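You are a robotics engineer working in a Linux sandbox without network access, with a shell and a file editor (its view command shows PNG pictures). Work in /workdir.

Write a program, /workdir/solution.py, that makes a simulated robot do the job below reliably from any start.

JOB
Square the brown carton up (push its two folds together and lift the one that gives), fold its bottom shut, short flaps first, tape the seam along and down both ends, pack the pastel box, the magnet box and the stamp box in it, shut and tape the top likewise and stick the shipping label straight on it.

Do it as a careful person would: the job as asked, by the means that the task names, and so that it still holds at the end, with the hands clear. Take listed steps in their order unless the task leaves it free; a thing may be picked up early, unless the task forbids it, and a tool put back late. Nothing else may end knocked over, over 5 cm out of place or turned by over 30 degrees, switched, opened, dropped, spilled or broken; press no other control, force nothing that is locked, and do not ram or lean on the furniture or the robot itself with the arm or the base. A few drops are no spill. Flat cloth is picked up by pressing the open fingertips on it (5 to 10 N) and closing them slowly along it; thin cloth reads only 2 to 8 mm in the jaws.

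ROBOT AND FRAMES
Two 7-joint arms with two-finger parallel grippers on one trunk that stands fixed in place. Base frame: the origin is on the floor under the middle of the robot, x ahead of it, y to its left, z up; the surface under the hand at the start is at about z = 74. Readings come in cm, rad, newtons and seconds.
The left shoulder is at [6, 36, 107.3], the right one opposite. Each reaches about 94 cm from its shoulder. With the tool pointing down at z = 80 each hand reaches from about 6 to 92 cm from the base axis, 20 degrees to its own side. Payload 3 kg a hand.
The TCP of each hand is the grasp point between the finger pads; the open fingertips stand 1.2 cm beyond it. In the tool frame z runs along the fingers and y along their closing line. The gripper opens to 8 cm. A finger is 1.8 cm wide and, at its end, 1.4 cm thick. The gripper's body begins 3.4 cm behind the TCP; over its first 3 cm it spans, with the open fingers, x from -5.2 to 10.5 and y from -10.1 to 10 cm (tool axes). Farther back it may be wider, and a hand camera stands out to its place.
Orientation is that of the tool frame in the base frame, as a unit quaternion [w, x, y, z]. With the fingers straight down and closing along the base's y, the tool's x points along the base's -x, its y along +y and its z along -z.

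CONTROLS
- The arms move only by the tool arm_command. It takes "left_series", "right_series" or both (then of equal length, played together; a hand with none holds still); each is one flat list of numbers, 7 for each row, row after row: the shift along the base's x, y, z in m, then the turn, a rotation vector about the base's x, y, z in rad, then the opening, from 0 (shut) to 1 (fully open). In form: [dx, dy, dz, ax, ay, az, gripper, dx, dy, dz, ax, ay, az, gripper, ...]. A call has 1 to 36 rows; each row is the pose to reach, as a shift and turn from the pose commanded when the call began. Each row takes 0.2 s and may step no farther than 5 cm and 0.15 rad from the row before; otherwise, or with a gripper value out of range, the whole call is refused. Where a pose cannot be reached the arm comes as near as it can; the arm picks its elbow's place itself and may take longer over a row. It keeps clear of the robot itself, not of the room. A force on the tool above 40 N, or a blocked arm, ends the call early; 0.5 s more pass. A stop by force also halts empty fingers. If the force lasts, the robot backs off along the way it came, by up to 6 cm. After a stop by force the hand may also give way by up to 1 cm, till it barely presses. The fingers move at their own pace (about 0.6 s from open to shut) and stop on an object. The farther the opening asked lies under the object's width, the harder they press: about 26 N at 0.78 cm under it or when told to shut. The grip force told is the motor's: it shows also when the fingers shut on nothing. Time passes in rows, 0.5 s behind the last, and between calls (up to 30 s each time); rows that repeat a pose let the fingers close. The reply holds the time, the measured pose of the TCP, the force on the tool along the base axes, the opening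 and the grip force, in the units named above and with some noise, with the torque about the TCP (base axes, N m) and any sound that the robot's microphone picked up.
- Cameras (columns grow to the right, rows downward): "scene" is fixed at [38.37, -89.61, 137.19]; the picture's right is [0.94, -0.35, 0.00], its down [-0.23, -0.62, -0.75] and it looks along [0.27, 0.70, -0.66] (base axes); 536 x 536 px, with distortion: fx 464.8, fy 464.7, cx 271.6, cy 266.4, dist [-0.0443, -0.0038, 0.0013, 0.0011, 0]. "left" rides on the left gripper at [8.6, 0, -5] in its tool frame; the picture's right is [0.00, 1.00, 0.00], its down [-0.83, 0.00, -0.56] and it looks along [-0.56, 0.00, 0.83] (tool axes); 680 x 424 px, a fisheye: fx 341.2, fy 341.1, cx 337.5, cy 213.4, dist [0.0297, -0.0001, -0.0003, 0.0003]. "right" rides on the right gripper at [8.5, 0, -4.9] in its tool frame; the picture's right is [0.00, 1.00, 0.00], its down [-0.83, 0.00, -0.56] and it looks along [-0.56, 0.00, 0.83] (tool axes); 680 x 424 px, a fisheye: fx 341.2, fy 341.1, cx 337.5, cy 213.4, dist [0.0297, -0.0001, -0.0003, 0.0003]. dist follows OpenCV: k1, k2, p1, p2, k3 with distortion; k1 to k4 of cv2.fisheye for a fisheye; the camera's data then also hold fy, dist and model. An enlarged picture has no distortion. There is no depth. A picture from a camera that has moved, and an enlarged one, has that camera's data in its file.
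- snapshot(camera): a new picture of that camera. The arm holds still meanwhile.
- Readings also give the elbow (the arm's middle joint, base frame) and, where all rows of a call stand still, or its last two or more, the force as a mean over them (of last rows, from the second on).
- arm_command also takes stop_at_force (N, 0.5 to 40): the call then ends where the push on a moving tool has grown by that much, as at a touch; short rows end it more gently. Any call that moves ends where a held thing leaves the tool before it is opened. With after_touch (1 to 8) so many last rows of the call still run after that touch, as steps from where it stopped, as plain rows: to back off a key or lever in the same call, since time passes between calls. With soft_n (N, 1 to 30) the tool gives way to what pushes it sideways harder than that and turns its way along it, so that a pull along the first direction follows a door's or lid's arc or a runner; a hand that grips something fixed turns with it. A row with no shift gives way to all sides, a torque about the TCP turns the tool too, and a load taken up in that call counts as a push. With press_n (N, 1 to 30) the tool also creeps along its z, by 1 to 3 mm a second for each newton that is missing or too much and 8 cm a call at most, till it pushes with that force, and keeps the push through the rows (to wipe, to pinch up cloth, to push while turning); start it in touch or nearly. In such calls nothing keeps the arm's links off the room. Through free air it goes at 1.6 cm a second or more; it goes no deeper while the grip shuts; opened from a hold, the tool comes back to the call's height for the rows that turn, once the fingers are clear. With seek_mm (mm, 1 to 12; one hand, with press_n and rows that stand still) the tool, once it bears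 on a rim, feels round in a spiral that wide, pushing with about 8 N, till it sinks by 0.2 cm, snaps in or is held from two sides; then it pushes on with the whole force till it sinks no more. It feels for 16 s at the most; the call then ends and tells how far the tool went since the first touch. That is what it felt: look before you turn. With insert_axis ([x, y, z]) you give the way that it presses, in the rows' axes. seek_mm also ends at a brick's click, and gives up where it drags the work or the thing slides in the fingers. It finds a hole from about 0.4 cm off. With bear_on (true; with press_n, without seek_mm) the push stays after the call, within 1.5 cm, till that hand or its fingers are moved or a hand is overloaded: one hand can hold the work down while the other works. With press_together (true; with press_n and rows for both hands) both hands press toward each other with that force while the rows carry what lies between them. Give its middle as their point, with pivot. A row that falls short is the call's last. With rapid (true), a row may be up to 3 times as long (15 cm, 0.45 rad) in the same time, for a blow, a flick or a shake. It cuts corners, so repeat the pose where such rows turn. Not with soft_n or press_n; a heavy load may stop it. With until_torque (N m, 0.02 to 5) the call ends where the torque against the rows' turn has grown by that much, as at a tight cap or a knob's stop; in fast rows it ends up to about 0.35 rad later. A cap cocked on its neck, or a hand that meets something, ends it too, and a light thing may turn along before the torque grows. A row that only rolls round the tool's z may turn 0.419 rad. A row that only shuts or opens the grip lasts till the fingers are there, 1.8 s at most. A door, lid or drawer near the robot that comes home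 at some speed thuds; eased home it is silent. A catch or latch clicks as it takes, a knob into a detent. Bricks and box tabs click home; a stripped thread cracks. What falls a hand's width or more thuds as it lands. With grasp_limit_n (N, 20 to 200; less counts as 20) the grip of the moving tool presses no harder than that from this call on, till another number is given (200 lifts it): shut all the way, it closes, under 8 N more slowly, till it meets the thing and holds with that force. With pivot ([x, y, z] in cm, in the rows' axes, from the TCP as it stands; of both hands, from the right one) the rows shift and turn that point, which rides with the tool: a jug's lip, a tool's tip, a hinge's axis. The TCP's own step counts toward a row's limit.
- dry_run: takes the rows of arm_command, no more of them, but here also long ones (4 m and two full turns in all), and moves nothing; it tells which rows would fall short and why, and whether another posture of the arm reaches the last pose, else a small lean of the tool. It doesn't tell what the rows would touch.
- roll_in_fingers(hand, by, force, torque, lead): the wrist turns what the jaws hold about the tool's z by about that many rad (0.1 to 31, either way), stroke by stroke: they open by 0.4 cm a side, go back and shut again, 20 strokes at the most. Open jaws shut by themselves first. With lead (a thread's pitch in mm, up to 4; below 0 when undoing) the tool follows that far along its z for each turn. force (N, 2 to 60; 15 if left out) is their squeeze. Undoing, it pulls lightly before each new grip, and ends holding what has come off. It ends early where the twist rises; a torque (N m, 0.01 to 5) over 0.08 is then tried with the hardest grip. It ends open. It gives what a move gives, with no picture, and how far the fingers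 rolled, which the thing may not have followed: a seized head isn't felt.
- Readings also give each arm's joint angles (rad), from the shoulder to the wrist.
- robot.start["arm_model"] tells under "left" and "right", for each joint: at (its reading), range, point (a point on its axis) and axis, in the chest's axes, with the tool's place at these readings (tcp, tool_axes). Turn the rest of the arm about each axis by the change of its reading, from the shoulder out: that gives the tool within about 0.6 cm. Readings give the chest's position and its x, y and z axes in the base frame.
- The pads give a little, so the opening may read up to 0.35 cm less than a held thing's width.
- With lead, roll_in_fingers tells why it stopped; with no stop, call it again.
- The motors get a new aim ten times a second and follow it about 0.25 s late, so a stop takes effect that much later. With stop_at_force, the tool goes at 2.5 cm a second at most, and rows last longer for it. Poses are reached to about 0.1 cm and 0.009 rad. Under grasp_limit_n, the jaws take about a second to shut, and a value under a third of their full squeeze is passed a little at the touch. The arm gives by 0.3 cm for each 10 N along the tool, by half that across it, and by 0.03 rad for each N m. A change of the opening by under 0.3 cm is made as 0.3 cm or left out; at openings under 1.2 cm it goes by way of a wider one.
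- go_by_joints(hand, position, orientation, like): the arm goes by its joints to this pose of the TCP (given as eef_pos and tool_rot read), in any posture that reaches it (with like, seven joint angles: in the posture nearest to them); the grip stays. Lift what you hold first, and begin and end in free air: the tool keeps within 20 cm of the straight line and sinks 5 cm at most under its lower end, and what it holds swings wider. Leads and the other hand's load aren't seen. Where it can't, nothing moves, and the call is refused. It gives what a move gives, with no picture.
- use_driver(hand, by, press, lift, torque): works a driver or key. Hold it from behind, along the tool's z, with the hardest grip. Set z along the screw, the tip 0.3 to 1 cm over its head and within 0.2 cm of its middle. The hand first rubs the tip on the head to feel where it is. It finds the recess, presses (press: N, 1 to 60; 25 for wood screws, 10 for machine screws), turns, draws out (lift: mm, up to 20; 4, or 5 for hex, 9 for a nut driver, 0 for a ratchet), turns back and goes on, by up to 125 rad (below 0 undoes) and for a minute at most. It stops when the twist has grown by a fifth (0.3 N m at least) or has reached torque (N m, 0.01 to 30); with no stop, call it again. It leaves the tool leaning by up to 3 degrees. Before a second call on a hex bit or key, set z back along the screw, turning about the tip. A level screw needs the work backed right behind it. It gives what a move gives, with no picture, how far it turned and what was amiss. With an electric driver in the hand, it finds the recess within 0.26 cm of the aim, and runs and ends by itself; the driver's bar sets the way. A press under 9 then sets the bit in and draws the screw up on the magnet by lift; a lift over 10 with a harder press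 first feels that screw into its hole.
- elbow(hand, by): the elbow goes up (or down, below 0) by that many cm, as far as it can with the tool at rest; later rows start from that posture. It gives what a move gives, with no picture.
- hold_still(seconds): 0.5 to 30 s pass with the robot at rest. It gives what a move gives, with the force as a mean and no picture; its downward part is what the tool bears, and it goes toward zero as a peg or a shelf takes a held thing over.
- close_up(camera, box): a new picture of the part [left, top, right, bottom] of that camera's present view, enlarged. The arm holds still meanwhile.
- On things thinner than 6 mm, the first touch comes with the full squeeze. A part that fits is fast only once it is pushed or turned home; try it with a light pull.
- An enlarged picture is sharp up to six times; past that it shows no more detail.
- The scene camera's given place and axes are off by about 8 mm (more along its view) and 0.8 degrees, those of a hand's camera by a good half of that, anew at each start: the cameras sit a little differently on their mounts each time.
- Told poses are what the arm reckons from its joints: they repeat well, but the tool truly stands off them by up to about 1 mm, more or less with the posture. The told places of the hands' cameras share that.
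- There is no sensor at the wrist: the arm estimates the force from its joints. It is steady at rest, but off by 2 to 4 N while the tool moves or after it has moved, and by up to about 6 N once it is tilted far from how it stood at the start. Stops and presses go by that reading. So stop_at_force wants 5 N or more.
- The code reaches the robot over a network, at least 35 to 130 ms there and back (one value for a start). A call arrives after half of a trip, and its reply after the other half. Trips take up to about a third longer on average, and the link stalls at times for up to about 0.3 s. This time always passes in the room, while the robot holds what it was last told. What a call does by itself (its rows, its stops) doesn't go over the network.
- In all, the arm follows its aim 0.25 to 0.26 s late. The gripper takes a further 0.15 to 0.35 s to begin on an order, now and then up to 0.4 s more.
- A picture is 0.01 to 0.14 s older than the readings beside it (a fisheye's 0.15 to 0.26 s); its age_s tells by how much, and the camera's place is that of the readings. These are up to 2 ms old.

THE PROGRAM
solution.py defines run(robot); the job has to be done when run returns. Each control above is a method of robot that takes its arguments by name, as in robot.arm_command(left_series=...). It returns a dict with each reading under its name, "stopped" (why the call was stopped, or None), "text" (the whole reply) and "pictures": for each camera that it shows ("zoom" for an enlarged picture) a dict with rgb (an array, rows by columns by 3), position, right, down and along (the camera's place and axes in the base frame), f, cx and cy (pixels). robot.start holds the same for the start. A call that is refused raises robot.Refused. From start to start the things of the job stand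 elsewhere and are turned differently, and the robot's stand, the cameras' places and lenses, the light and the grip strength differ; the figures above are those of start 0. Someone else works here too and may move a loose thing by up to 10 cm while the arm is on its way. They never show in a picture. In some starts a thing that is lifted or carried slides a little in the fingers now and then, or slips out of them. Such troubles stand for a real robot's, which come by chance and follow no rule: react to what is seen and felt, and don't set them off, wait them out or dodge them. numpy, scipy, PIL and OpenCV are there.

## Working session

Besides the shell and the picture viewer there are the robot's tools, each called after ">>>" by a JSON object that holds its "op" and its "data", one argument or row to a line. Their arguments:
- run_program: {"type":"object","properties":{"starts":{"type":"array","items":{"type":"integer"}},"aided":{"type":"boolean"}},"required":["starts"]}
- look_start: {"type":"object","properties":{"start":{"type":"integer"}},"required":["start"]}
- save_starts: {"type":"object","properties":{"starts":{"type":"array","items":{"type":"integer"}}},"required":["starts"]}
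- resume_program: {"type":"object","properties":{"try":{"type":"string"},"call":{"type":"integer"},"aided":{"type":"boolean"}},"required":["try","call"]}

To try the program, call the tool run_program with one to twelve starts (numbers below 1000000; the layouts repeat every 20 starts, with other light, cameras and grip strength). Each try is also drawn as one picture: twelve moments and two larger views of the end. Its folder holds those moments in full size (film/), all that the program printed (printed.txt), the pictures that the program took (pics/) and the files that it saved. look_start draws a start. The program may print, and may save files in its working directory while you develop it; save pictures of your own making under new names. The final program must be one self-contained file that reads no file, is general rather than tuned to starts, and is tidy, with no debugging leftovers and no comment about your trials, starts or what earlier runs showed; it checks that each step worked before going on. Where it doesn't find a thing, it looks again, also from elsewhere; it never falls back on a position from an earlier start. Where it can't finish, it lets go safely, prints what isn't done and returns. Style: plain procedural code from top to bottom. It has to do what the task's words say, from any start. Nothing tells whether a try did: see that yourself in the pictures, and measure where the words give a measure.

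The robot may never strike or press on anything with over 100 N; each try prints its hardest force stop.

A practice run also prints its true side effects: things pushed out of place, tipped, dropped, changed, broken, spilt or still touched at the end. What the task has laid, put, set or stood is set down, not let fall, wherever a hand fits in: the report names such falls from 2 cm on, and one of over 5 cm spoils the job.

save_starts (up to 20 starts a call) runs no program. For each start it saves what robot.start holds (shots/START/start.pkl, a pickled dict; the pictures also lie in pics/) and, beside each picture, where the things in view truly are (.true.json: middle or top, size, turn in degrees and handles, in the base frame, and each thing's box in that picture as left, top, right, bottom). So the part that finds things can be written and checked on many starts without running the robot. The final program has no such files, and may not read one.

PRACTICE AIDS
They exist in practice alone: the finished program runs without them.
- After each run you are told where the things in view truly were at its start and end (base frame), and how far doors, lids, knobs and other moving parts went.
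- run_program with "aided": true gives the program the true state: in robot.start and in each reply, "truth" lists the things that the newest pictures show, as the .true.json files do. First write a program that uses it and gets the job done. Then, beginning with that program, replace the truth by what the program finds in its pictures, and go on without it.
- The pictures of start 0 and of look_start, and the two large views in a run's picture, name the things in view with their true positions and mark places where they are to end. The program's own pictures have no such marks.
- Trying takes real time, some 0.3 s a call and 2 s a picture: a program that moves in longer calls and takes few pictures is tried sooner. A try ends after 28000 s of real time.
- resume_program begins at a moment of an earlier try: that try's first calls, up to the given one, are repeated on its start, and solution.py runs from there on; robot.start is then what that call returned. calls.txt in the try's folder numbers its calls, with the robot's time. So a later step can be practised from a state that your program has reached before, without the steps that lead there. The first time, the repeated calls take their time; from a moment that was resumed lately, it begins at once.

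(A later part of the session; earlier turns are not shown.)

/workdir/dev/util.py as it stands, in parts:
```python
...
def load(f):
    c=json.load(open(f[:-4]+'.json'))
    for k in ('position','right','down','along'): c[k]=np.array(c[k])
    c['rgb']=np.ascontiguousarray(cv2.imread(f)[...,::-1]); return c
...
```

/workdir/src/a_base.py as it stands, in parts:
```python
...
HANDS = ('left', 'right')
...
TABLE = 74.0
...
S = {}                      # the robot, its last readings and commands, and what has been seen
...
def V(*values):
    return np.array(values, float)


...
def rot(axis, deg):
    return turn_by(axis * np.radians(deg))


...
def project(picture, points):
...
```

>>> {"op": "run_program", "data": {
  "starts": [22,36,39,31,34,28,33],
  "aided": true
}}

```text
start 22: the program ran to its end; ended at 16 s after 16 calls; force stops 0; side effects: none; picture: runs/048_start22/film.png
truly, at the start (base frame, cm): brown carton middle [66.5, -19.9, 74.2], turned -98.0 degrees; pastel box middle [56.4, 0.9, 75.3], turned -178.0 degrees; brown carton inside top [62.1, -19.2, 81.8], turned -98.0 degrees; magnet box middle [54.5, 11.5, 75.6], turned 116.0 degrees; stamp box middle [80.7, -0.2, 75.8], turned 51.0 degrees; shipping label middle [78.7, 15.3, 81.5], turned -106.0 degrees; brown carton back bottom flap middle [55.5, -33.4, 75.1], turned to 0.0 degrees (shut 90.0, open 0.0); brown carton right bottom flap middle [55.4, -36.9, 74.4], turned to -0.0 degrees (shut 90.0, open 0.0); brown carton back wall middle [64.3, -34.7, 75.1], turned to 178.0 degrees (shut 90.0, open 0.0); brown carton right wall middle [63.8, -38.2, 74.4], turned to 2.0 degrees (shut 90.0, open 0.0); brown carton front bottom flap middle [57.7, -18.6, 74.2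], turned to 0.0 degrees (shut 90.0, open 0.0); label feeder middle [81.2, 14.5, 77.7], turned -106.0 degrees; brown carton left bottom flap middle [58.6, -15.2, 74.8], turned to 0.0 degrees (shut 90.0, open 0.0); brown carton back top flap middle [73.1, -36.0, 75.1], turned to 0.0 degrees (shut 90.0, open 0.0); brown carton left wall middle [67.0, -16.4, 74.8], turned to 2.0 degrees (shut 90.0, open 0.0); brown carton right top flap middle [72.2, -39.4, 74.4], turned to -0.0 degrees (shut 90.0, open 0.0)
truly, at the end (base frame, cm): brown carton middle [66.5, -19.9, 74.2], turned -98.0 degrees; pastel box middle [56.4, 0.9, 75.3], turned -178.0 degrees; brown carton inside top [62.1, -19.2, 81.8], turned -98.0 degrees; magnet box middle [54.5, 11.5, 75.6], turned 116.0 degrees; stamp box middle [80.7, -0.2, 75.8], turned 51.0 degrees; shipping label middle [78.7, 15.3, 81.5], turned -106.0 degrees; brown carton right bottom flap middle [55.4, -36.9, 74.4], turned to -0.0 degrees (shut 90.0, open 0.0); brown carton back bottom flap middle [55.5, -33.4, 75.1], turned to 0.0 degrees (shut 90.0, open 0.0); brown carton right wall middle [63.8, -38.2, 74.4], turned to 2.0 degrees (shut 90.0, open 0.0); brown carton back wall middle [64.3, -34.7, 75.1], turned to 178.0 degrees (shut 90.0, open 0.0); red tape gun middle [67.9, -55.6, 76.9], turned 10.0 degrees; brown carton left bottom flap middle [58.6, -15.2, 74.8], turned to 0.0 degrees (shut 90.0, open 0.0); brown carton right top flap middle [72.2, -39.4, 74.4], turned to -0.0 degrees (shut 90.0, open 0.0); brown carton back top flap middle [73.1, -36.0, 75.1], turned to 0.0 degrees (shut 90.0, open 0.0); brown carton front bottom flap middle [57.7, -18.6, 74.2], turned to 0.0 degrees (shut 90.0, open 0.0); brown carton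 left wall middle [67.0, -16.4, 74.8], turned to 2.0 degrees (shut 90.0, open 0.0)
truly, parts that move: brown carton back bottom flap turns from 90 (shut) to 0 (open) degrees: 0 at the start, 0 to 0 on the way, 0 at the end; brown carton right bottom flap turns from 90 (shut) to 0 (open) degrees: -0 at the start, -0 to -0 on the way, -0 at the end; brown carton back wall turns from 90 (shut) to 0 (open) degrees: 178 at the start, 178 to 178 on the way, 178 at the end; brown carton right wall turns from 90 (shut) to 0 (open) degrees: 2 at the start, 2 to 2 on the way, 2 at the end; brown carton front bottom flap turns from 90 (shut) to 0 (open) degrees: 0 at the start, 0 to 0 on the way, 0 at the end; brown carton left bottom flap turns from 90 (shut) to 0 (open) degrees: 0 at the start, 0 to 0 on the way, 0 at the end; brown carton back top flap turns from 90 (shut) to 0 (open) degrees: 0 at the start, 0 to 0 on the way, 0 at the end; brown carton left wall turns from 90 (shut) to 0 (open) degrees: 2 at the start, 2 to 2 on the way, 2 at the end

start 36: the program ran to its end; ended at 17 s after 16 calls; force stops 0; side effects: none; picture: runs/048_start36/film.png
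truly, at the start (base frame, cm): brown carton middle [42.2, -21.8, 74.2], turned -7.0 degrees; pastel box middle [36.4, 0.9, 75.3], turned -51.0 degrees; brown carton inside top [41.6, -26.3, 81.8], turned -7.0 degrees; magnet box middle [47.5, 17.6, 75.6], turned 38.0 degrees; stamp box middle [50.7, 4.5, 75.8], turned -24.0 degrees; shipping label middle [60.1, 10.9, 81.5], turned -96.0 degrees; brown carton back bottom flap middle [56.0, -32.5, 75.1], turned to 0.0 degrees (shut 90.0, open 0.0); label feeder middle [62.7, 10.7, 77.7], turned -96.0 degrees; red tape gun middle [47.9, -55.6, 76.9], turned 10.0 degrees; brown carton front bottom flap middle [41.1, -30.6, 74.2], turned to 0.0 degrees (shut 90.0, open 0.0); brown carton back wall middle [57.1, -23.7, 75.1], turned to 178.0 degrees (shut 90.0, open 0.0); brown carton left bottom flap middle [37.7, -29.8, 74.8], turned to 0.0 degrees (shut 90.0, open 0.0); carton leaflet middle [77.9, -30.8, 87.3], turned -95.0 degrees; brown carton front top flap middle [43.3, -13.0, 74.2], turned to 0.0 degrees (shut 90.0, open 0.0); brown carton left top flap middle [39.8, -13.0, 74.8], turned to 0.0 degrees (shut 90.0, open 0.0); brown carton left wall middle [38.7, -21.4, 74.8], turned to 2.0 degrees (shut 90.0, open 0.0)
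truly, at the end (base frame, cm): brown carton middle [42.2, -21.8, 74.2], turned -7.0 degrees; pastel box middle [36.4, 0.9, 75.3], turned -51.0 degrees; brown carton inside top [41.6, -26.3, 81.8], turned -7.0 degrees; magnet box middle [47.5, 17.6, 75.6], turned 38.0 degrees; stamp box middle [50.7, 4.5, 75.8], turned -24.0 degrees; shipping label middle [60.1, 10.9, 81.5], turned -96.0 degrees; label feeder middle [62.7, 10.7, 77.7], turned -96.0 degrees; red tape gun middle [47.9, -55.6, 76.9], turned 10.0 degrees; brown carton back bottom flap middle [56.0, -32.5, 75.1], turned to 0.0 degrees (shut 90.0, open 0.0); brown carton front bottom flap middle [41.1, -30.6, 74.2], turned to 0.0 degrees (shut 90.0, open 0.0); brown carton left bottom flap middle [37.7, -29.8, 74.8], turned to 0.0 degrees (shut 90.0, open 0.0); brown carton back wall middle [57.1, -23.7, 75.1], turned to 178.0 degrees (shut 90.0, open 0.0); carton leaflet middle [77.9, -30.8, 87.3], turned -95.0 degrees; brown carton front top flap middle [43.3, -13.0, 74.2], turned to 0.0 degrees (shut 90.0, open 0.0); brown carton left top flap middle [39.8, -13.0, 74.8], turned to 0.0 degrees (shut 90.0, open 0.0); brown carton back top flap middle [58.2, -14.9, 75.1], turned to 0.0 degrees (shut 90.0, open 0.0)
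truly, parts that move: brown carton back bottom flap turns from 90 (shut) to 0 (open) degrees: 0 at the start, 0 to 0 on the way, 0 at the end; brown carton front bottom flap turns from 90 (shut) to 0 (open) degrees: 0 at the start, 0 to 0 on the way, 0 at the end; brown carton back wall turns from 90 (shut) to 0 (open) degrees: 178 at the start, 178 to 178 on the way, 178 at the end; brown carton left bottom flap turns from 90 (shut) to 0 (open) degrees: 0 at the start, 0 to 0 on the way, 0 at the end; brown carton front top flap turns from 90 (shut) to 0 (open) degrees: 0 at the start, 0 to 0 on the way, 0 at the end; brown carton left top flap turns from 90 (shut) to 0 (open) degrees: 0 at the start, 0 to 0 on the way, 0 at the end; brown carton left wall turns from 90 (shut) to 0 (open) degrees: 2 at the start, 2 to 2 on the way, 2 at the end; brown carton back top flap turns from 90 (shut) to 0 (open) degrees: 0 at the start, 0 to 0 on the way, 0 at the end

start 39: the program ran to its end; ended at 16 s after 16 calls; force stops 0; side effects: none; picture: runs/048_start39/film.png
truly, at the start (base frame, cm): brown carton middle [58.3, -21.6, 74.2], turned -52.0 degrees; pastel box middle [58.0, 13.3, 75.3], turned -16.0 degrees; brown carton inside top [54.8, -24.4, 81.8], turned -52.0 degrees; magnet box middle [53.3, -1.8, 75.6], turned 17.0 degrees; stamp box middle [80.0, -11.5, 75.8], turned 124.0 degrees; shipping label middle [77.4, 8.9, 81.5], turned -97.0 degrees; brown carton back bottom flap middle [60.5, -38.9, 75.1], turned to 0.0 degrees (shut 90.0, open 0.0); brown carton right bottom flap middle [62.9, -41.5, 74.4], turned to -0.0 degrees (shut 90.0, open 0.0); brown carton front bottom flap middle [51.3, -27.1, 74.2], turned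 to 0.0 degrees (shut 90.0, open 0.0); brown carton left bottom flap middle [49.4, -24.1, 74.8], turned to 0.0 degrees (shut 90.0, open 0.0); brown carton back wall middle [67.5, -33.5, 75.1], turned to 178.0 degrees (shut 90.0, open 0.0); brown carton left top flap middle [62.9, -13.7, 74.8], turned to 0.0 degrees (shut 90.0, open 0.0); brown carton left wall middle [56.2, -18.9, 74.8], turned to 2.0 degrees (shut 90.0, open 0.0); red tape gun middle [62.9, -60.6, 76.9], turned 10.0 degrees; brown carton front top flap middle [65.3, -16.2, 74.2], turned to 0.0 degrees (shut 90.0, open 0.0); brown carton back top flap middle [74.5, -28.0, 75.1], turned to 0.0 degrees (shut 90.0, open 0.0)
truly, at the end (base frame, cm): brown carton middle [58.3, -21.6, 74.2], turned -52.0 degrees; pastel box middle [58.0, 13.3, 75.3], turned -16.0 degrees; brown carton inside top [54.8, -24.4, 81.8], turned -52.0 degrees; magnet box middle [53.3, -1.8, 75.6], turned 17.0 degrees; stamp box middle [80.0, -11.5, 75.8], turned 124.0 degrees; shipping label middle [77.4, 8.9, 81.5], turned -97.0 degrees; brown carton back bottom flap middle [60.5, -38.9, 75.1], turned to 0.0 degrees (shut 90.0, open 0.0); brown carton right bottom flap middle [62.9, -41.5, 74.4], turned to -0.0 degrees (shut 90.0, open 0.0); brown carton front bottom flap middle [51.3, -27.1, 74.2], turned to 0.0 degrees (shut 90.0, open 0.0); brown carton left bottom flap middle [49.4, -24.1, 74.8], turned to 0.0 degrees (shut 90.0, open 0.0); brown carton back wall middle [67.5, -33.5, 75.1], turned to 178.0 degrees (shut 90.0, open 0.0); red tape gun middle [62.9, -60.6, 76.9], turned 10.0 degrees; brown carton left top flap middle [62.9, -13.7, 74.8], turned to 0.0 degrees (shut 90.0, open 0.0); brown carton left wall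 middle [56.2, -18.9, 74.8], turned to 2.0 degrees (shut 90.0, open 0.0); label feeder middle [79.9, 8.5, 77.7], turned -97.0 degrees; brown carton front top flap middle [65.3, -16.2, 74.2], turned to 0.0 degrees (shut 90.0, open 0.0)
truly, parts that move: brown carton back bottom flap turns from 90 (shut) to 0 (open) degrees: 0 at the start, 0 to 0 on the way, 0 at the end; brown carton right bottom flap turns from 90 (shut) to 0 (open) degrees: -0 at the start, -0 to -0 on the way, -0 at the end; brown carton front bottom flap turns from 90 (shut) to 0 (open) degrees: 0 at the start, 0 to 0 on the way, 0 at the end; brown carton left bottom flap turns from 90 (shut) to 0 (open) degrees: 0 at the start, 0 to 0 on the way, 0 at the end; brown carton back wall turns from 90 (shut) to 0 (open) degrees: 178 at the start, 178 to 178 on the way, 178 at the end; brown carton left top flap turns from 90 (shut) to 0 (open) degrees: 0 at the start, 0 to 0 on the way, 0 at the end; brown carton left wall turns from 90 (shut) to 0 (open) degrees: 2 at the start, 2 to 2 on the way, 2 at the end; brown carton front top flap turns from 90 (shut) to 0 (open) degrees: 0 at the start, 0 to 0 on the way, 0 at the end

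start 31: the program ran to its end; ended at 17 s after 16 calls; force stops 0; side effects: none; picture: runs/048_start31/film.png
truly, at the start (base frame, cm): brown carton middle [44.5, -14.1, 74.2], turned -85.0 degrees; pastel box middle [34.7, 15.0, 75.3], turned -73.0 degrees; brown carton inside top [40.0, -14.5, 81.8], turned -85.0 degrees; magnet box middle [44.2, 8.7, 75.6], turned -115.0 degrees; stamp box middle [67.4, 9.9, 75.8], turned 20.0 degrees; shipping label middle [54.9, 23.4, 81.5], turned -70.0 degrees; brown carton back top flap middle [54.6, -28.3, 75.1], turned to 0.0 degrees (shut 90.0, open 0.0); brown carton back wall middle [45.7, -29.0, 75.1], turned to 178.0 degrees (shut 90.0, open 0.0); brown carton right wall middle [46.0, -32.6, 74.4], turned to 2.0 degrees (shut 90.0, open 0.0); carton leaflet middle [76.4, -29.4, 87.3], turned -87.0 degrees; brown carton back bottom flap middle [36.9, -29.8, 75.1], turned to 0.0 degrees (shut 90.0, open 0.0); brown carton front top flap middle [53.3, -13.4, 74.2], turned to 0.0 degrees (shut 90.0, open 0.0); label feeder middle [57.3, 24.3, 77.7], turned -70.0 degrees; brown carton right bottom flap middle [37.6, -33.2, 74.4], turned to -0.0 degrees (shut 90.0, open 0.0); brown carton left top flap middle [52.7, -9.9, 74.8], turned to 0.0 degrees (shut 90.0, open 0.0); red tape gun middle [47.9, -50.6, 76.9], turned 10.0 degrees
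truly, at the end (base frame, cm): brown carton middle [44.5, -14.1, 74.2], turned -85.0 degrees; pastel box middle [34.7, 15.0, 75.3], turned -73.0 degrees; brown carton inside top [40.0, -14.5, 81.8], turned -85.0 degrees; magnet box middle [44.2, 8.7, 75.6], turned -115.0 degrees; stamp box middle [67.4, 9.9, 75.8], turned 20.0 degrees; shipping label middle [54.9, 23.4, 81.5], turned -70.0 degrees; red tape gun middle [47.9, -50.6, 76.9], turned 10.0 degrees; brown carton right wall middle [46.0, -32.6, 74.4], turned to 2.0 degrees (shut 90.0, open 0.0); brown carton back wall middle [45.7, -29.0, 75.1], turned to 178.0 degrees (shut 90.0, open 0.0); brown carton back top flap middle [54.6, -28.3, 75.1], turned to 0.0 degrees (shut 90.0, open 0.0); label feeder middle [57.3, 24.3, 77.7], turned -70.0 degrees; brown carton left top flap middle [52.7, -9.9, 74.8], turned to 0.0 degrees (shut 90.0, open 0.0); brown carton right bottom flap middle [37.6, -33.2, 74.4], turned to -0.0 degrees (shut 90.0, open 0.0); brown carton back bottom flap middle [36.9, -29.8, 75.1], turned to 0.0 degrees (shut 90.0, open 0.0); brown carton left wall middle [44.2, -10.6, 74.8], turned to 2.0 degrees (shut 90.0, open 0.0); carton leaflet middle [76.4, -29.4, 87.3], turned -87.0 degrees
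truly, parts that move: brown carton back top flap turns from 90 (shut) to 0 (open) degrees: 0 at the start, 0 to 0 on the way, 0 at the end; brown carton back wall turns from 90 (shut) to 0 (open) degrees: 178 at the start, 178 to 178 on the way, 178 at the end; brown carton right wall turns from 90 (shut) to 0 (open) degrees: 2 at the start, 2 to 2 on the way, 2 at the end; brown carton back bottom flap turns from 90 (shut) to 0 (open) degrees: 0 at the start, 0 to 0 on the way, 0 at the end; brown carton front top flap turns from 90 (shut) to 0 (open) degrees: 0 at the start, 0 to 0 on the way, 0 at the end; brown carton right bottom flap turns from 90 (shut) to 0 (open) degrees: -0 at the start, -0 to -0 on the way, -0 at the end; brown carton left top flap turns from 90 (shut) to 0 (open) degrees: 0 at the start, 0 to 0 on the way, 0 at the end; brown carton left wall turns from 90 (shut) to 0 (open) degrees: 2 at the start, 2 to 2 on the way, 2 at the end

start 34: the program ran to its end; ended at 17 s after 16 calls; force stops 0; side effects: none; picture: runs/048_start34/film.png
truly, at the start (base frame, cm): brown carton middle [68.7, -27.2, 74.2], turned -112.0 degrees; pastel box middle [48.2, -6.4, 75.3], turned 127.0 degrees; brown carton inside top [64.5, -25.5, 81.8], turned -112.0 degrees; magnet box middle [49.4, 10.3, 75.6], turned -50.0 degrees; stamp box middle [66.1, -4.4, 75.8], turned -118.0 degrees; shipping label middle [78.3, 1.8, 81.5], turned -121.0 degrees; brown carton back bottom flap middle [54.8, -37.7, 75.1], turned to 0.0 degrees (shut 90.0, open 0.0); brown carton right bottom flap middle [53.8, -41.1, 74.4], turned to -0.0 degrees (shut 90.0, open 0.0); brown carton back wall middle [63.0, -41.1, 75.1], turned to 178.0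 degrees (shut 90.0, open 0.0); brown carton right wall middle [61.7, -44.3, 74.4], turned to 2.0 degrees (shut 90.0, open 0.0); brown carton back top flap middle [71.3, -44.4, 75.1], turned to 0.0 degrees (shut 90.0, open 0.0); brown carton right top flap middle [69.6, -47.5, 74.4], turned to -0.0 degrees (shut 90.0, open 0.0); label feeder middle [80.5, 0.5, 77.7], turned -121.0 degrees; brown carton front bottom flap middle [60.4, -23.8, 74.2], turned to 0.0 degrees (shut 90.0, open 0.0); brown carton left bottom flap middle [62.1, -20.7, 74.8], turned to 0.0 degrees (shut 90.0, open 0.0); brown carton left wall middle [70.0, -23.9, 74.8], turned to 2.0 degrees (shut 90.0, open 0.0)
truly, at the end (base frame, cm): brown carton middle [68.7, -27.2, 74.2], turned -112.0 degrees; pastel box middle [48.2, -6.4, 75.3], turned 127.0 degrees; brown carton inside top [64.5, -25.5, 81.8], turned -112.0 degrees; magnet box middle [49.4, 10.3, 75.6], turned -50.0 degrees; stamp box middle [66.1, -4.4, 75.8], turned -118.0 degrees; shipping label middle [78.3, 1.8, 81.5], turned -121.0 degrees; brown carton back bottom flap middle [54.8, -37.7, 75.1], turned to 0.0 degrees (shut 90.0, open 0.0); brown carton right bottom flap middle [53.8, -41.1, 74.4], turned to -0.0 degrees (shut 90.0, open 0.0); brown carton back wall middle [63.0, -41.1, 75.1], turned to 178.0 degrees (shut 90.0, open 0.0); brown carton right wall middle [61.7, -44.3, 74.4], turned to 2.0 degrees (shut 90.0, open 0.0); brown carton right top flap middle [69.6, -47.5, 74.4], turned to -0.0 degrees (shut 90.0, open 0.0); brown carton back top flap middle [71.3, -44.4, 75.1], turned to 0.0 degrees (shut 90.0, open 0.0); brown carton front bottom flap middle [60.4, -23.8, 74.2], turned to 0.0 degrees (shut 90.0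, open 0.0); brown carton left bottom flap middle [62.1, -20.7, 74.8], turned to 0.0 degrees (shut 90.0, open 0.0); red tape gun middle [62.9, -65.6, 76.9], turned 10.0 degrees; brown carton left wall middle [70.0, -23.9, 74.8], turned to 2.0 degrees (shut 90.0, open 0.0)
truly, parts that move: brown carton back bottom flap turns from 90 (shut) to 0 (open) degrees: 0 at the start, 0 to 0 on the way, 0 at the end; brown carton right bottom flap turns from 90 (shut) to 0 (open) degrees: -0 at the start, -0 to -0 on the way, -0 at the end; brown carton back wall turns from 90 (shut) to 0 (open) degrees: 178 at the start, 178 to 178 on the way, 178 at the end; brown carton right wall turns from 90 (shut) to 0 (open) degrees: 2 at the start, 2 to 2 on the way, 2 at the end; brown carton back top flap turns from 90 (shut) to 0 (open) degrees: 0 at the start, 0 to 0 on the way, 0 at the end; brown carton right top flap turns from 90 (shut) to 0 (open) degrees: -0 at the start, -0 to -0 on the way, -0 at the end; brown carton front bottom flap turns from 90 (shut) to 0 (open) degrees: 0 at the start, 0 to 0 on the way, 0 at the end; brown carton left bottom flap turns from 90 (shut) to 0 (open) degrees: 0 at the start, 0 to 0 on the way, 0 at the end

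start 28: the program ran to its end; ended at 19 s after 16 calls; force stops 0; side effects: none; picture: runs/048_start28/film.png
truly, at the start (base frame, cm): brown carton middle [66.4, -23.8, 74.2], turned -80.0 degrees; pastel box middle [49.0, -0.8, 75.3], turned -114.0 degrees; brown carton inside top [62.0, -24.5, 81.8], turned -80.0 degrees; magnet box middle [82.3, -2.8, 75.6], turned -77.0 degrees; stamp box middle [66.1, -5.0, 75.8], turned -25.0 degrees; shipping label middle [68.6, 13.4, 81.5], turned -100.0 degrees; brown carton front bottom flap middle [57.6, -25.3, 74.2], turned to 0.0 degrees (shut 90.0, open 0.0); brown carton left bottom flap middle [57.4, -21.8, 74.8], turned to 0.0 degrees (shut 90.0, open 0.0); brown carton back bottom flap middle [60.2, -40.1, 75.1], turned to 0.0 degrees (shut 90.0, open 0.0); brown carton right bottom flap middle [61.2, -43.5, 74.4], turned to -0.0 degrees (shut 90.0, open 0.0); brown carton left wall middle [65.7, -20.3, 74.8], turned to 2.0 degrees (shut 90.0, open 0.0); brown carton back wall middle [69.0, -38.5, 75.1], turned to 178.0 degrees (shut 90.0, open 0.0); brown carton right wall middle [69.6, -42.0, 74.4], turned to 2.0 degrees (shut 90.0, open 0.0)
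truly, at the end (base frame, cm): brown carton middle [66.4, -23.8, 74.2], turned -80.0 degrees; pastel box middle [49.0, -0.8, 75.3], turned -114.0 degrees; brown carton inside top [62.0, -24.5, 81.8], turned -80.0 degrees; magnet box middle [82.3, -2.8, 75.6], turned -77.0 degrees; stamp box middle [66.1, -5.0, 75.8], turned -25.0 degrees; shipping label middle [68.6, 13.4, 81.5], turned -100.0 degrees; brown carton back bottom flap middle [60.2, -40.1, 75.1], turned to 0.0 degrees (shut 90.0, open 0.0); brown carton right bottom flap middle [61.2, -43.5, 74.4], turned to -0.0 degrees (shut 90.0, open 0.0); label feeder middle [71.1, 13.0, 77.7], turned -100.0 degrees; brown carton back wall middle [69.0, -38.5, 75.1], turned to 178.0 degrees (shut 90.0, open 0.0); brown carton front bottom flap middle [57.6, -25.3, 74.2], turned to 0.0 degrees (shut 90.0, open 0.0); brown carton right wall middle [69.6, -42.0, 74.4], turned to 2.0 degrees (shut 90.0, open 0.0); red tape gun middle [62.9, -60.6, 76.9], turned 10.0 degrees; brown carton left bottom flap middle [57.4, -21.8, 74.8], turned to 0.0 degrees (shut 90.0, open 0.0); brown carton left wall middle [65.7, -20.3, 74.8], turned to 2.0 degrees (shut 90.0, open 0.0); brown carton back top flap middle [77.7, -37.0, 75.1], turned to 0.0 degrees (shut 90.0, open 0.0)
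truly, parts that move: brown carton front bottom flap turns from 90 (shut) to 0 (open) degrees: 0 at the start, 0 to 0 on the way, 0 at the end; brown carton left bottom flap turns from 90 (shut) to 0 (open) degrees: 0 at the start, 0 to 0 on the way, 0 at the end; brown carton back bottom flap turns from 90 (shut) to 0 (open) degrees: 0 at the start, 0 to 0 on the way, 0 at the end; brown carton right bottom flap turns from 90 (shut) to 0 (open) degrees: -0 at the start, -0 to -0 on the way, -0 at the end; brown carton left wall turns from 90 (shut) to 0 (open) degrees: 2 at the start, 2 to 2 on the way, 2 at the end; brown carton back wall turns from 90 (shut) to 0 (open) degrees: 178 at the start, 178 to 178 on the way, 178 at the end; brown carton right wall turns from 90 (shut) to 0 (open) degrees: 2 at the start, 2 to 2 on the way, 2 at the end; brown carton back top flap turns from 90 (shut) to 0 (open) degrees: 0 at the start, 0 to 0 on the way, 0 at the end

start 33: the program ran to its end; ended at 17 s after 16 calls; force stops 0; side effects: none; picture: runs/048_start33/film.png
truly, at the start (base frame, cm): brown carton middle [72.3, -10.7, 74.2], turned -87.0 degrees; pastel box middle [53.5, 16.7, 75.3], turned -91.0 degrees; brown carton inside top [67.9, -10.9, 81.8], turned -87.0 degrees; magnet box middle [62.1, 5.8, 75.6], turned -101.0 degrees; stamp box middle [66.2, 17.4, 75.8], turned 73.0 degrees; shipping label middle [80.3, 14.7, 81.5], turned -61.0 degrees; brown carton back bottom flap middle [64.1, -26.1, 75.1], turned to 0.0 degrees (shut 90.0, open 0.0); brown carton right bottom flap middle [64.7, -29.6, 74.4], turned to -0.0 degrees (shut 90.0, open 0.0); brown carton back wall middle [73.0, -25.7, 75.1], turned to 178.0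 degrees (shut 90.0, open 0.0); brown carton right wall middle [73.1, -29.2, 74.4], turned to 2.0 degrees (shut 90.0, open 0.0); brown carton front bottom flap middle [63.5, -11.1, 74.2], turned to 0.0 degrees (shut 90.0, open 0.0); brown carton left bottom flap middle [63.7, -7.6, 74.8], turned to 0.0 degrees (shut 90.0, open 0.0); brown carton back top flap middle [81.9, -25.3, 75.1], turned to 0.0 degrees (shut 90.0, open 0.0); brown carton left wall middle [72.2, -7.2, 74.8], turned to 2.0 degrees (shut 90.0, open 0.0); brown carton right top flap middle [81.6, -28.8, 74.4], turned to -0.0 degrees (shut 90.0, open 0.0); brown carton front top flap middle [81.2, -10.3, 74.2], turned to 0.0 degrees (shut 90.0, open 0.0)
truly, at the end (base frame, cm): brown carton middle [72.3, -10.7, 74.2], turned -87.0 degrees; pastel box middle [53.5, 16.7, 75.3], turned -91.0 degrees; brown carton inside top [67.9, -10.9, 81.8], turned -87.0 degrees; magnet box middle [62.1, 5.8, 75.6], turned -101.0 degrees; stamp box middle [66.2, 17.4, 75.8], turned 73.0 degrees; shipping label middle [80.3, 14.7, 81.5], turned -61.0 degrees; red tape gun middle [67.9, -50.6, 76.9], turned 10.0 degrees; brown carton left bottom flap middle [63.7, -7.6, 74.8], turned to 0.0 degrees (shut 90.0, open 0.0); brown carton right bottom flap middle [64.7, -29.6, 74.4], turned to -0.0 degrees (shut 90.0, open 0.0); brown carton back bottom flap middle [64.1, -26.1, 75.1], turned to 0.0 degrees (shut 90.0, open 0.0); brown carton front bottom flap middle [63.5, -11.1, 74.2], turned to 0.0 degrees (shut 90.0, open 0.0); brown carton left wall middle [72.2, -7.2, 74.8], turned to 2.0 degrees (shut 90.0, open 0.0); brown carton right wall middle [73.1, -29.2, 74.4], turned to 2.0 degrees (shut 90.0, open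 0.0); brown carton back wall middle [73.0, -25.7, 75.1], turned to 178.0 degrees (shut 90.0, open 0.0)
truly, parts that move: brown carton back bottom flap turns from 90 (shut) to 0 (open) degrees: 0 at the start, 0 to 0 on the way, 0 at the end; brown carton right bottom flap turns from 90 (shut) to 0 (open) degrees: -0 at the start, -0 to -0 on the way, -0 at the end; brown carton back wall turns from 90 (shut) to 0 (open) degrees: 178 at the start, 178 to 178 on the way, 178 at the end; brown carton right wall turns from 90 (shut) to 0 (open) degrees: 2 at the start, 2 to 2 on the way, 2 at the end; brown carton front bottom flap turns from 90 (shut) to 0 (open) degrees: 0 at the start, 0 to 0 on the way, 0 at the end; brown carton left bottom flap turns from 90 (shut) to 0 (open) degrees: 0 at the start, 0 to 0 on the way, 0 at the end; brown carton back top flap turns from 90 (shut) to 0 (open) degrees: 0 at the start, 0 to 0 on the way, 0 at the end; brown carton left wall turns from 90 (shut) to 0 (open) degrees: 2 at the start, 2 to 2 on the way, 2 at the end
```

```bash
cd /workdir/src; cat > b_see.py <<'EOF'


def sample(picture, points, image=None):
    uv = project(picture, points).astype(np.float32)
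    return cv2.remap(picture['rgb'] if image is None else image, uv[..., 0], uv[..., 1], cv2.INTER_LINEAR)


def table_grid(step, z=TABLE):
    x, y = np.meshgrid(np.arange(15, 100, step), np.arange(-90, 45, step), indexing='ij')
    return np.stack([x, y, np.full_like(x, z)], -1)
EOF
cat > ../dev/h.py <<'EOF'
import glob,pickle,json,time,sys
for _f in sorted(glob.glob('/workdir/src/[a-y]_*.py')): exec(compile(open(_f).read(),_f,'exec'))
def save(im,f='/workdir/pics/m.png'): cv2.imwrite(f,np.ascontiguousarray(np.clip(im,0,255).astype(np.uint8)[...,::-1] if im.ndim==3 else np.clip(im,0,255).astype(np.uint8)))
def tile(ims,cols):
    ims=list(ims)+[np.zeros_like(ims[0])]*(-len(ims)%cols)
    return np.vstack([np.hstack(ims[i:i+cols]) for i in range(0,len(ims),cols)])
def surveys():
    for f in sorted(glob.glob('/workdir/runs/04[78]*/survey.pkl')):
        n=int(f.split('start')[1].split('/')[0]); S.clear(); S['mount']={h:np.zeros(6) for h in HANDS}
        pics=pickle.load(open(f,'rb')); T={t['name']:t for p in pics for t in p['truth']}
        yield n,pics,T
EOF
cd ../dev; cat > v1.py <<'EOF'
exec(open('/workdir/dev/h.py').read())
ims=[]
for n,pics,T in surveys():
    G=table_grid(0.33)[::-1,::-1]
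    ims.append(sample(pics[1],G))
    c=V(*T['brown carton']['centre']); a=rot(Z,T['brown carton']['yaw'])@X; c=c+a*7.5
    for h in (0,1):
        p=pics[h]
        g=np.mgrid[-8:8:0.5,-8:8:0.5].transpose(1,2,0)
        def med(q,k=1): return np.median(sample(p,np.concatenate([q[:2]+g*k,np.full(g.shape[:2]+(1,),q[2])],-1)).reshape(-1,3),0)
        im=sample(p,G).reshape(-1,3).astype(float); w=im[(im[:,0]>im[:,2]*1.4)&(im[:,0]>60)]
        print(n,h,'warm',np.median(w,0),np.percentile(w[:,0],[10,90]),'carton',med(c),'floor',med(V(20,-60,0)),'white',np.percentile(sample(p,np.concatenate([V(*T['shipping label']['centre'][:2])+g*0.3,np.full(g.shape[:2]+(1,),81.5)],-1)).reshape(-1,3),80,axis=0))
save(tile(ims,4))
EOF
python3 v1.py
```

```text
0 0 warm [208. 177. 112.] [152. 226.] carton [161. 137.  96.] floor [116. 115. 100.] white [240. 241. 242.]
0 1 warm [248. 204. 127.] [180. 255.] carton [192. 156. 107.] floor [136. 129. 110.] white [255. 255. 255.]
22 0 warm [217. 180. 114.] [159. 252.] carton [167. 139.  97.] floor [134. 130. 114.] white [255. 255. 255.]
22 1 warm [238. 196. 126.] [177. 255.] carton [180. 149. 104.] floor [147. 142. 125.] white [255. 255. 255.]
28 0 warm [239. 203. 138.] [177. 255.] carton [187. 160. 119.] floor [139. 139. 129.] white [255. 255. 255.]
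28 1 warm [212. 180. 124.] [157. 237.] carton [161. 135. 100.] floor [122. 121. 112.] white [255. 255. 255.]
31 0 warm [207. 176. 116.] [148. 232.] carton [150. 127.  90.] floor [154. 131.  93.] white [243. 244. 246.]
31 1 warm [227. 195. 126.] [164. 248.] carton [164. 139.  98.] floor [241. 213. 144.] white [255. 255. 254.]
33 0 warm [215. 182. 117.] [158. 236.] carton [165. 140.  99.] floor [135. 134. 118.] white [248. 249. 251.]
33 1 warm [223. 187. 119.] [171. 248.] carton [172. 145. 102.] floor [136. 133. 116.] white [255. 255. 254.]
34 0 warm [204. 163. 103.] [149. 231.] carton [165. 132.  92.] floor [125. 117. 101.] white [243. 236. 230.]
34 1 warm [222. 184. 124.] [169. 254.] carton [182. 153. 113.] floor [146. 143. 131.] white [255. 255. 255.]
36 0 warm [189. 154.  98.] [133. 218.] carton [137. 111.  77.] floor [148. 122.  85.] white [237. 232. 228.]
36 1 warm [209. 174. 110.] [151. 253.] carton [151. 124.  87.] floor [245. 211. 142.] white [250. 247. 244.]
39 0 warm [236. 194. 124.] [177. 255.] carton [182. 149. 104.] floor [142. 137. 120.] white [255. 249. 243.]
39 1 warm [237. 202. 132.] [179. 254.] carton [183. 154. 111.] floor [141. 141. 127.] white [255. 255. 255.]
```

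View /workdir/pics/m.png

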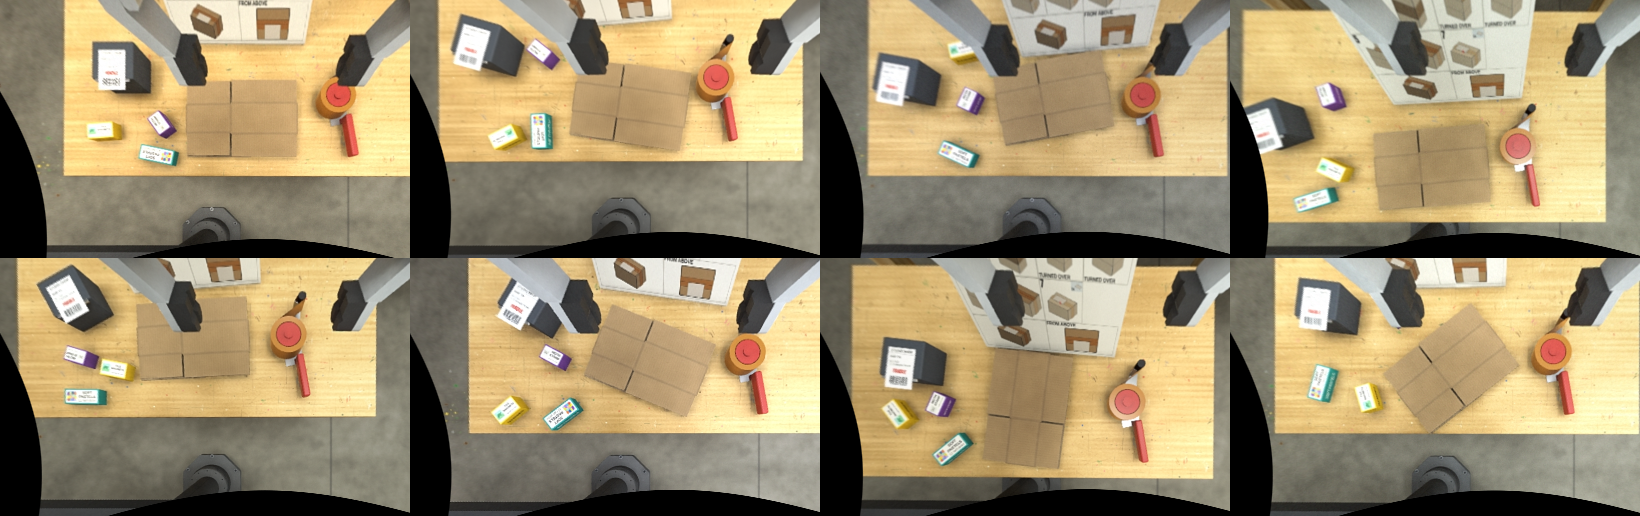

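```bash
cd /workdir/dev; cat > v2.py <<'EOF'
exec(open('/workdir/dev/h.py').read())
fs=['046_start12/pics/'+sorted(f.split('/')[-1] for f in glob.glob('/workdir/runs/046_start12/pics/*right.png'))[-1],'040_start12/pics/391_right.png','042_start12/pics/379_right.png','048_start34/pics/'+sorted(f.split('/')[-1] for f in glob.glob('/workdir/runs/048_start34/pics/*right.png'))[-1]]
out=[]
for f in fs:
    im=cv2.imread('/workdir/runs/'+f)[...,::-1].astype(np.float32); b=cv2.GaussianBlur(im,(0,0),1.0)+4
    L=np.log(b); rg=L[...,0]-L[...,1]; gb=L[...,1]-L[...,2]
    hue=np.degrees(np.arctan2(rg,gb))
    def cm(a,lo,hi): return cv2.applyColorMap(np.clip((a-lo)/(hi-lo)*255,0,255).astype(np.uint8),cv2.COLORMAP_JET)[...,::-1]
    out+=[cv2.resize(x,None,fx=0.7,fy=0.7,interpolation=cv2.INTER_AREA) for x in (im.astype(np.uint8),cm(hue,10,50),cm(gb,0.1,0.9))]
save(tile(out,3))
EOF
python3 v2.py
```

```text
(no output)
```

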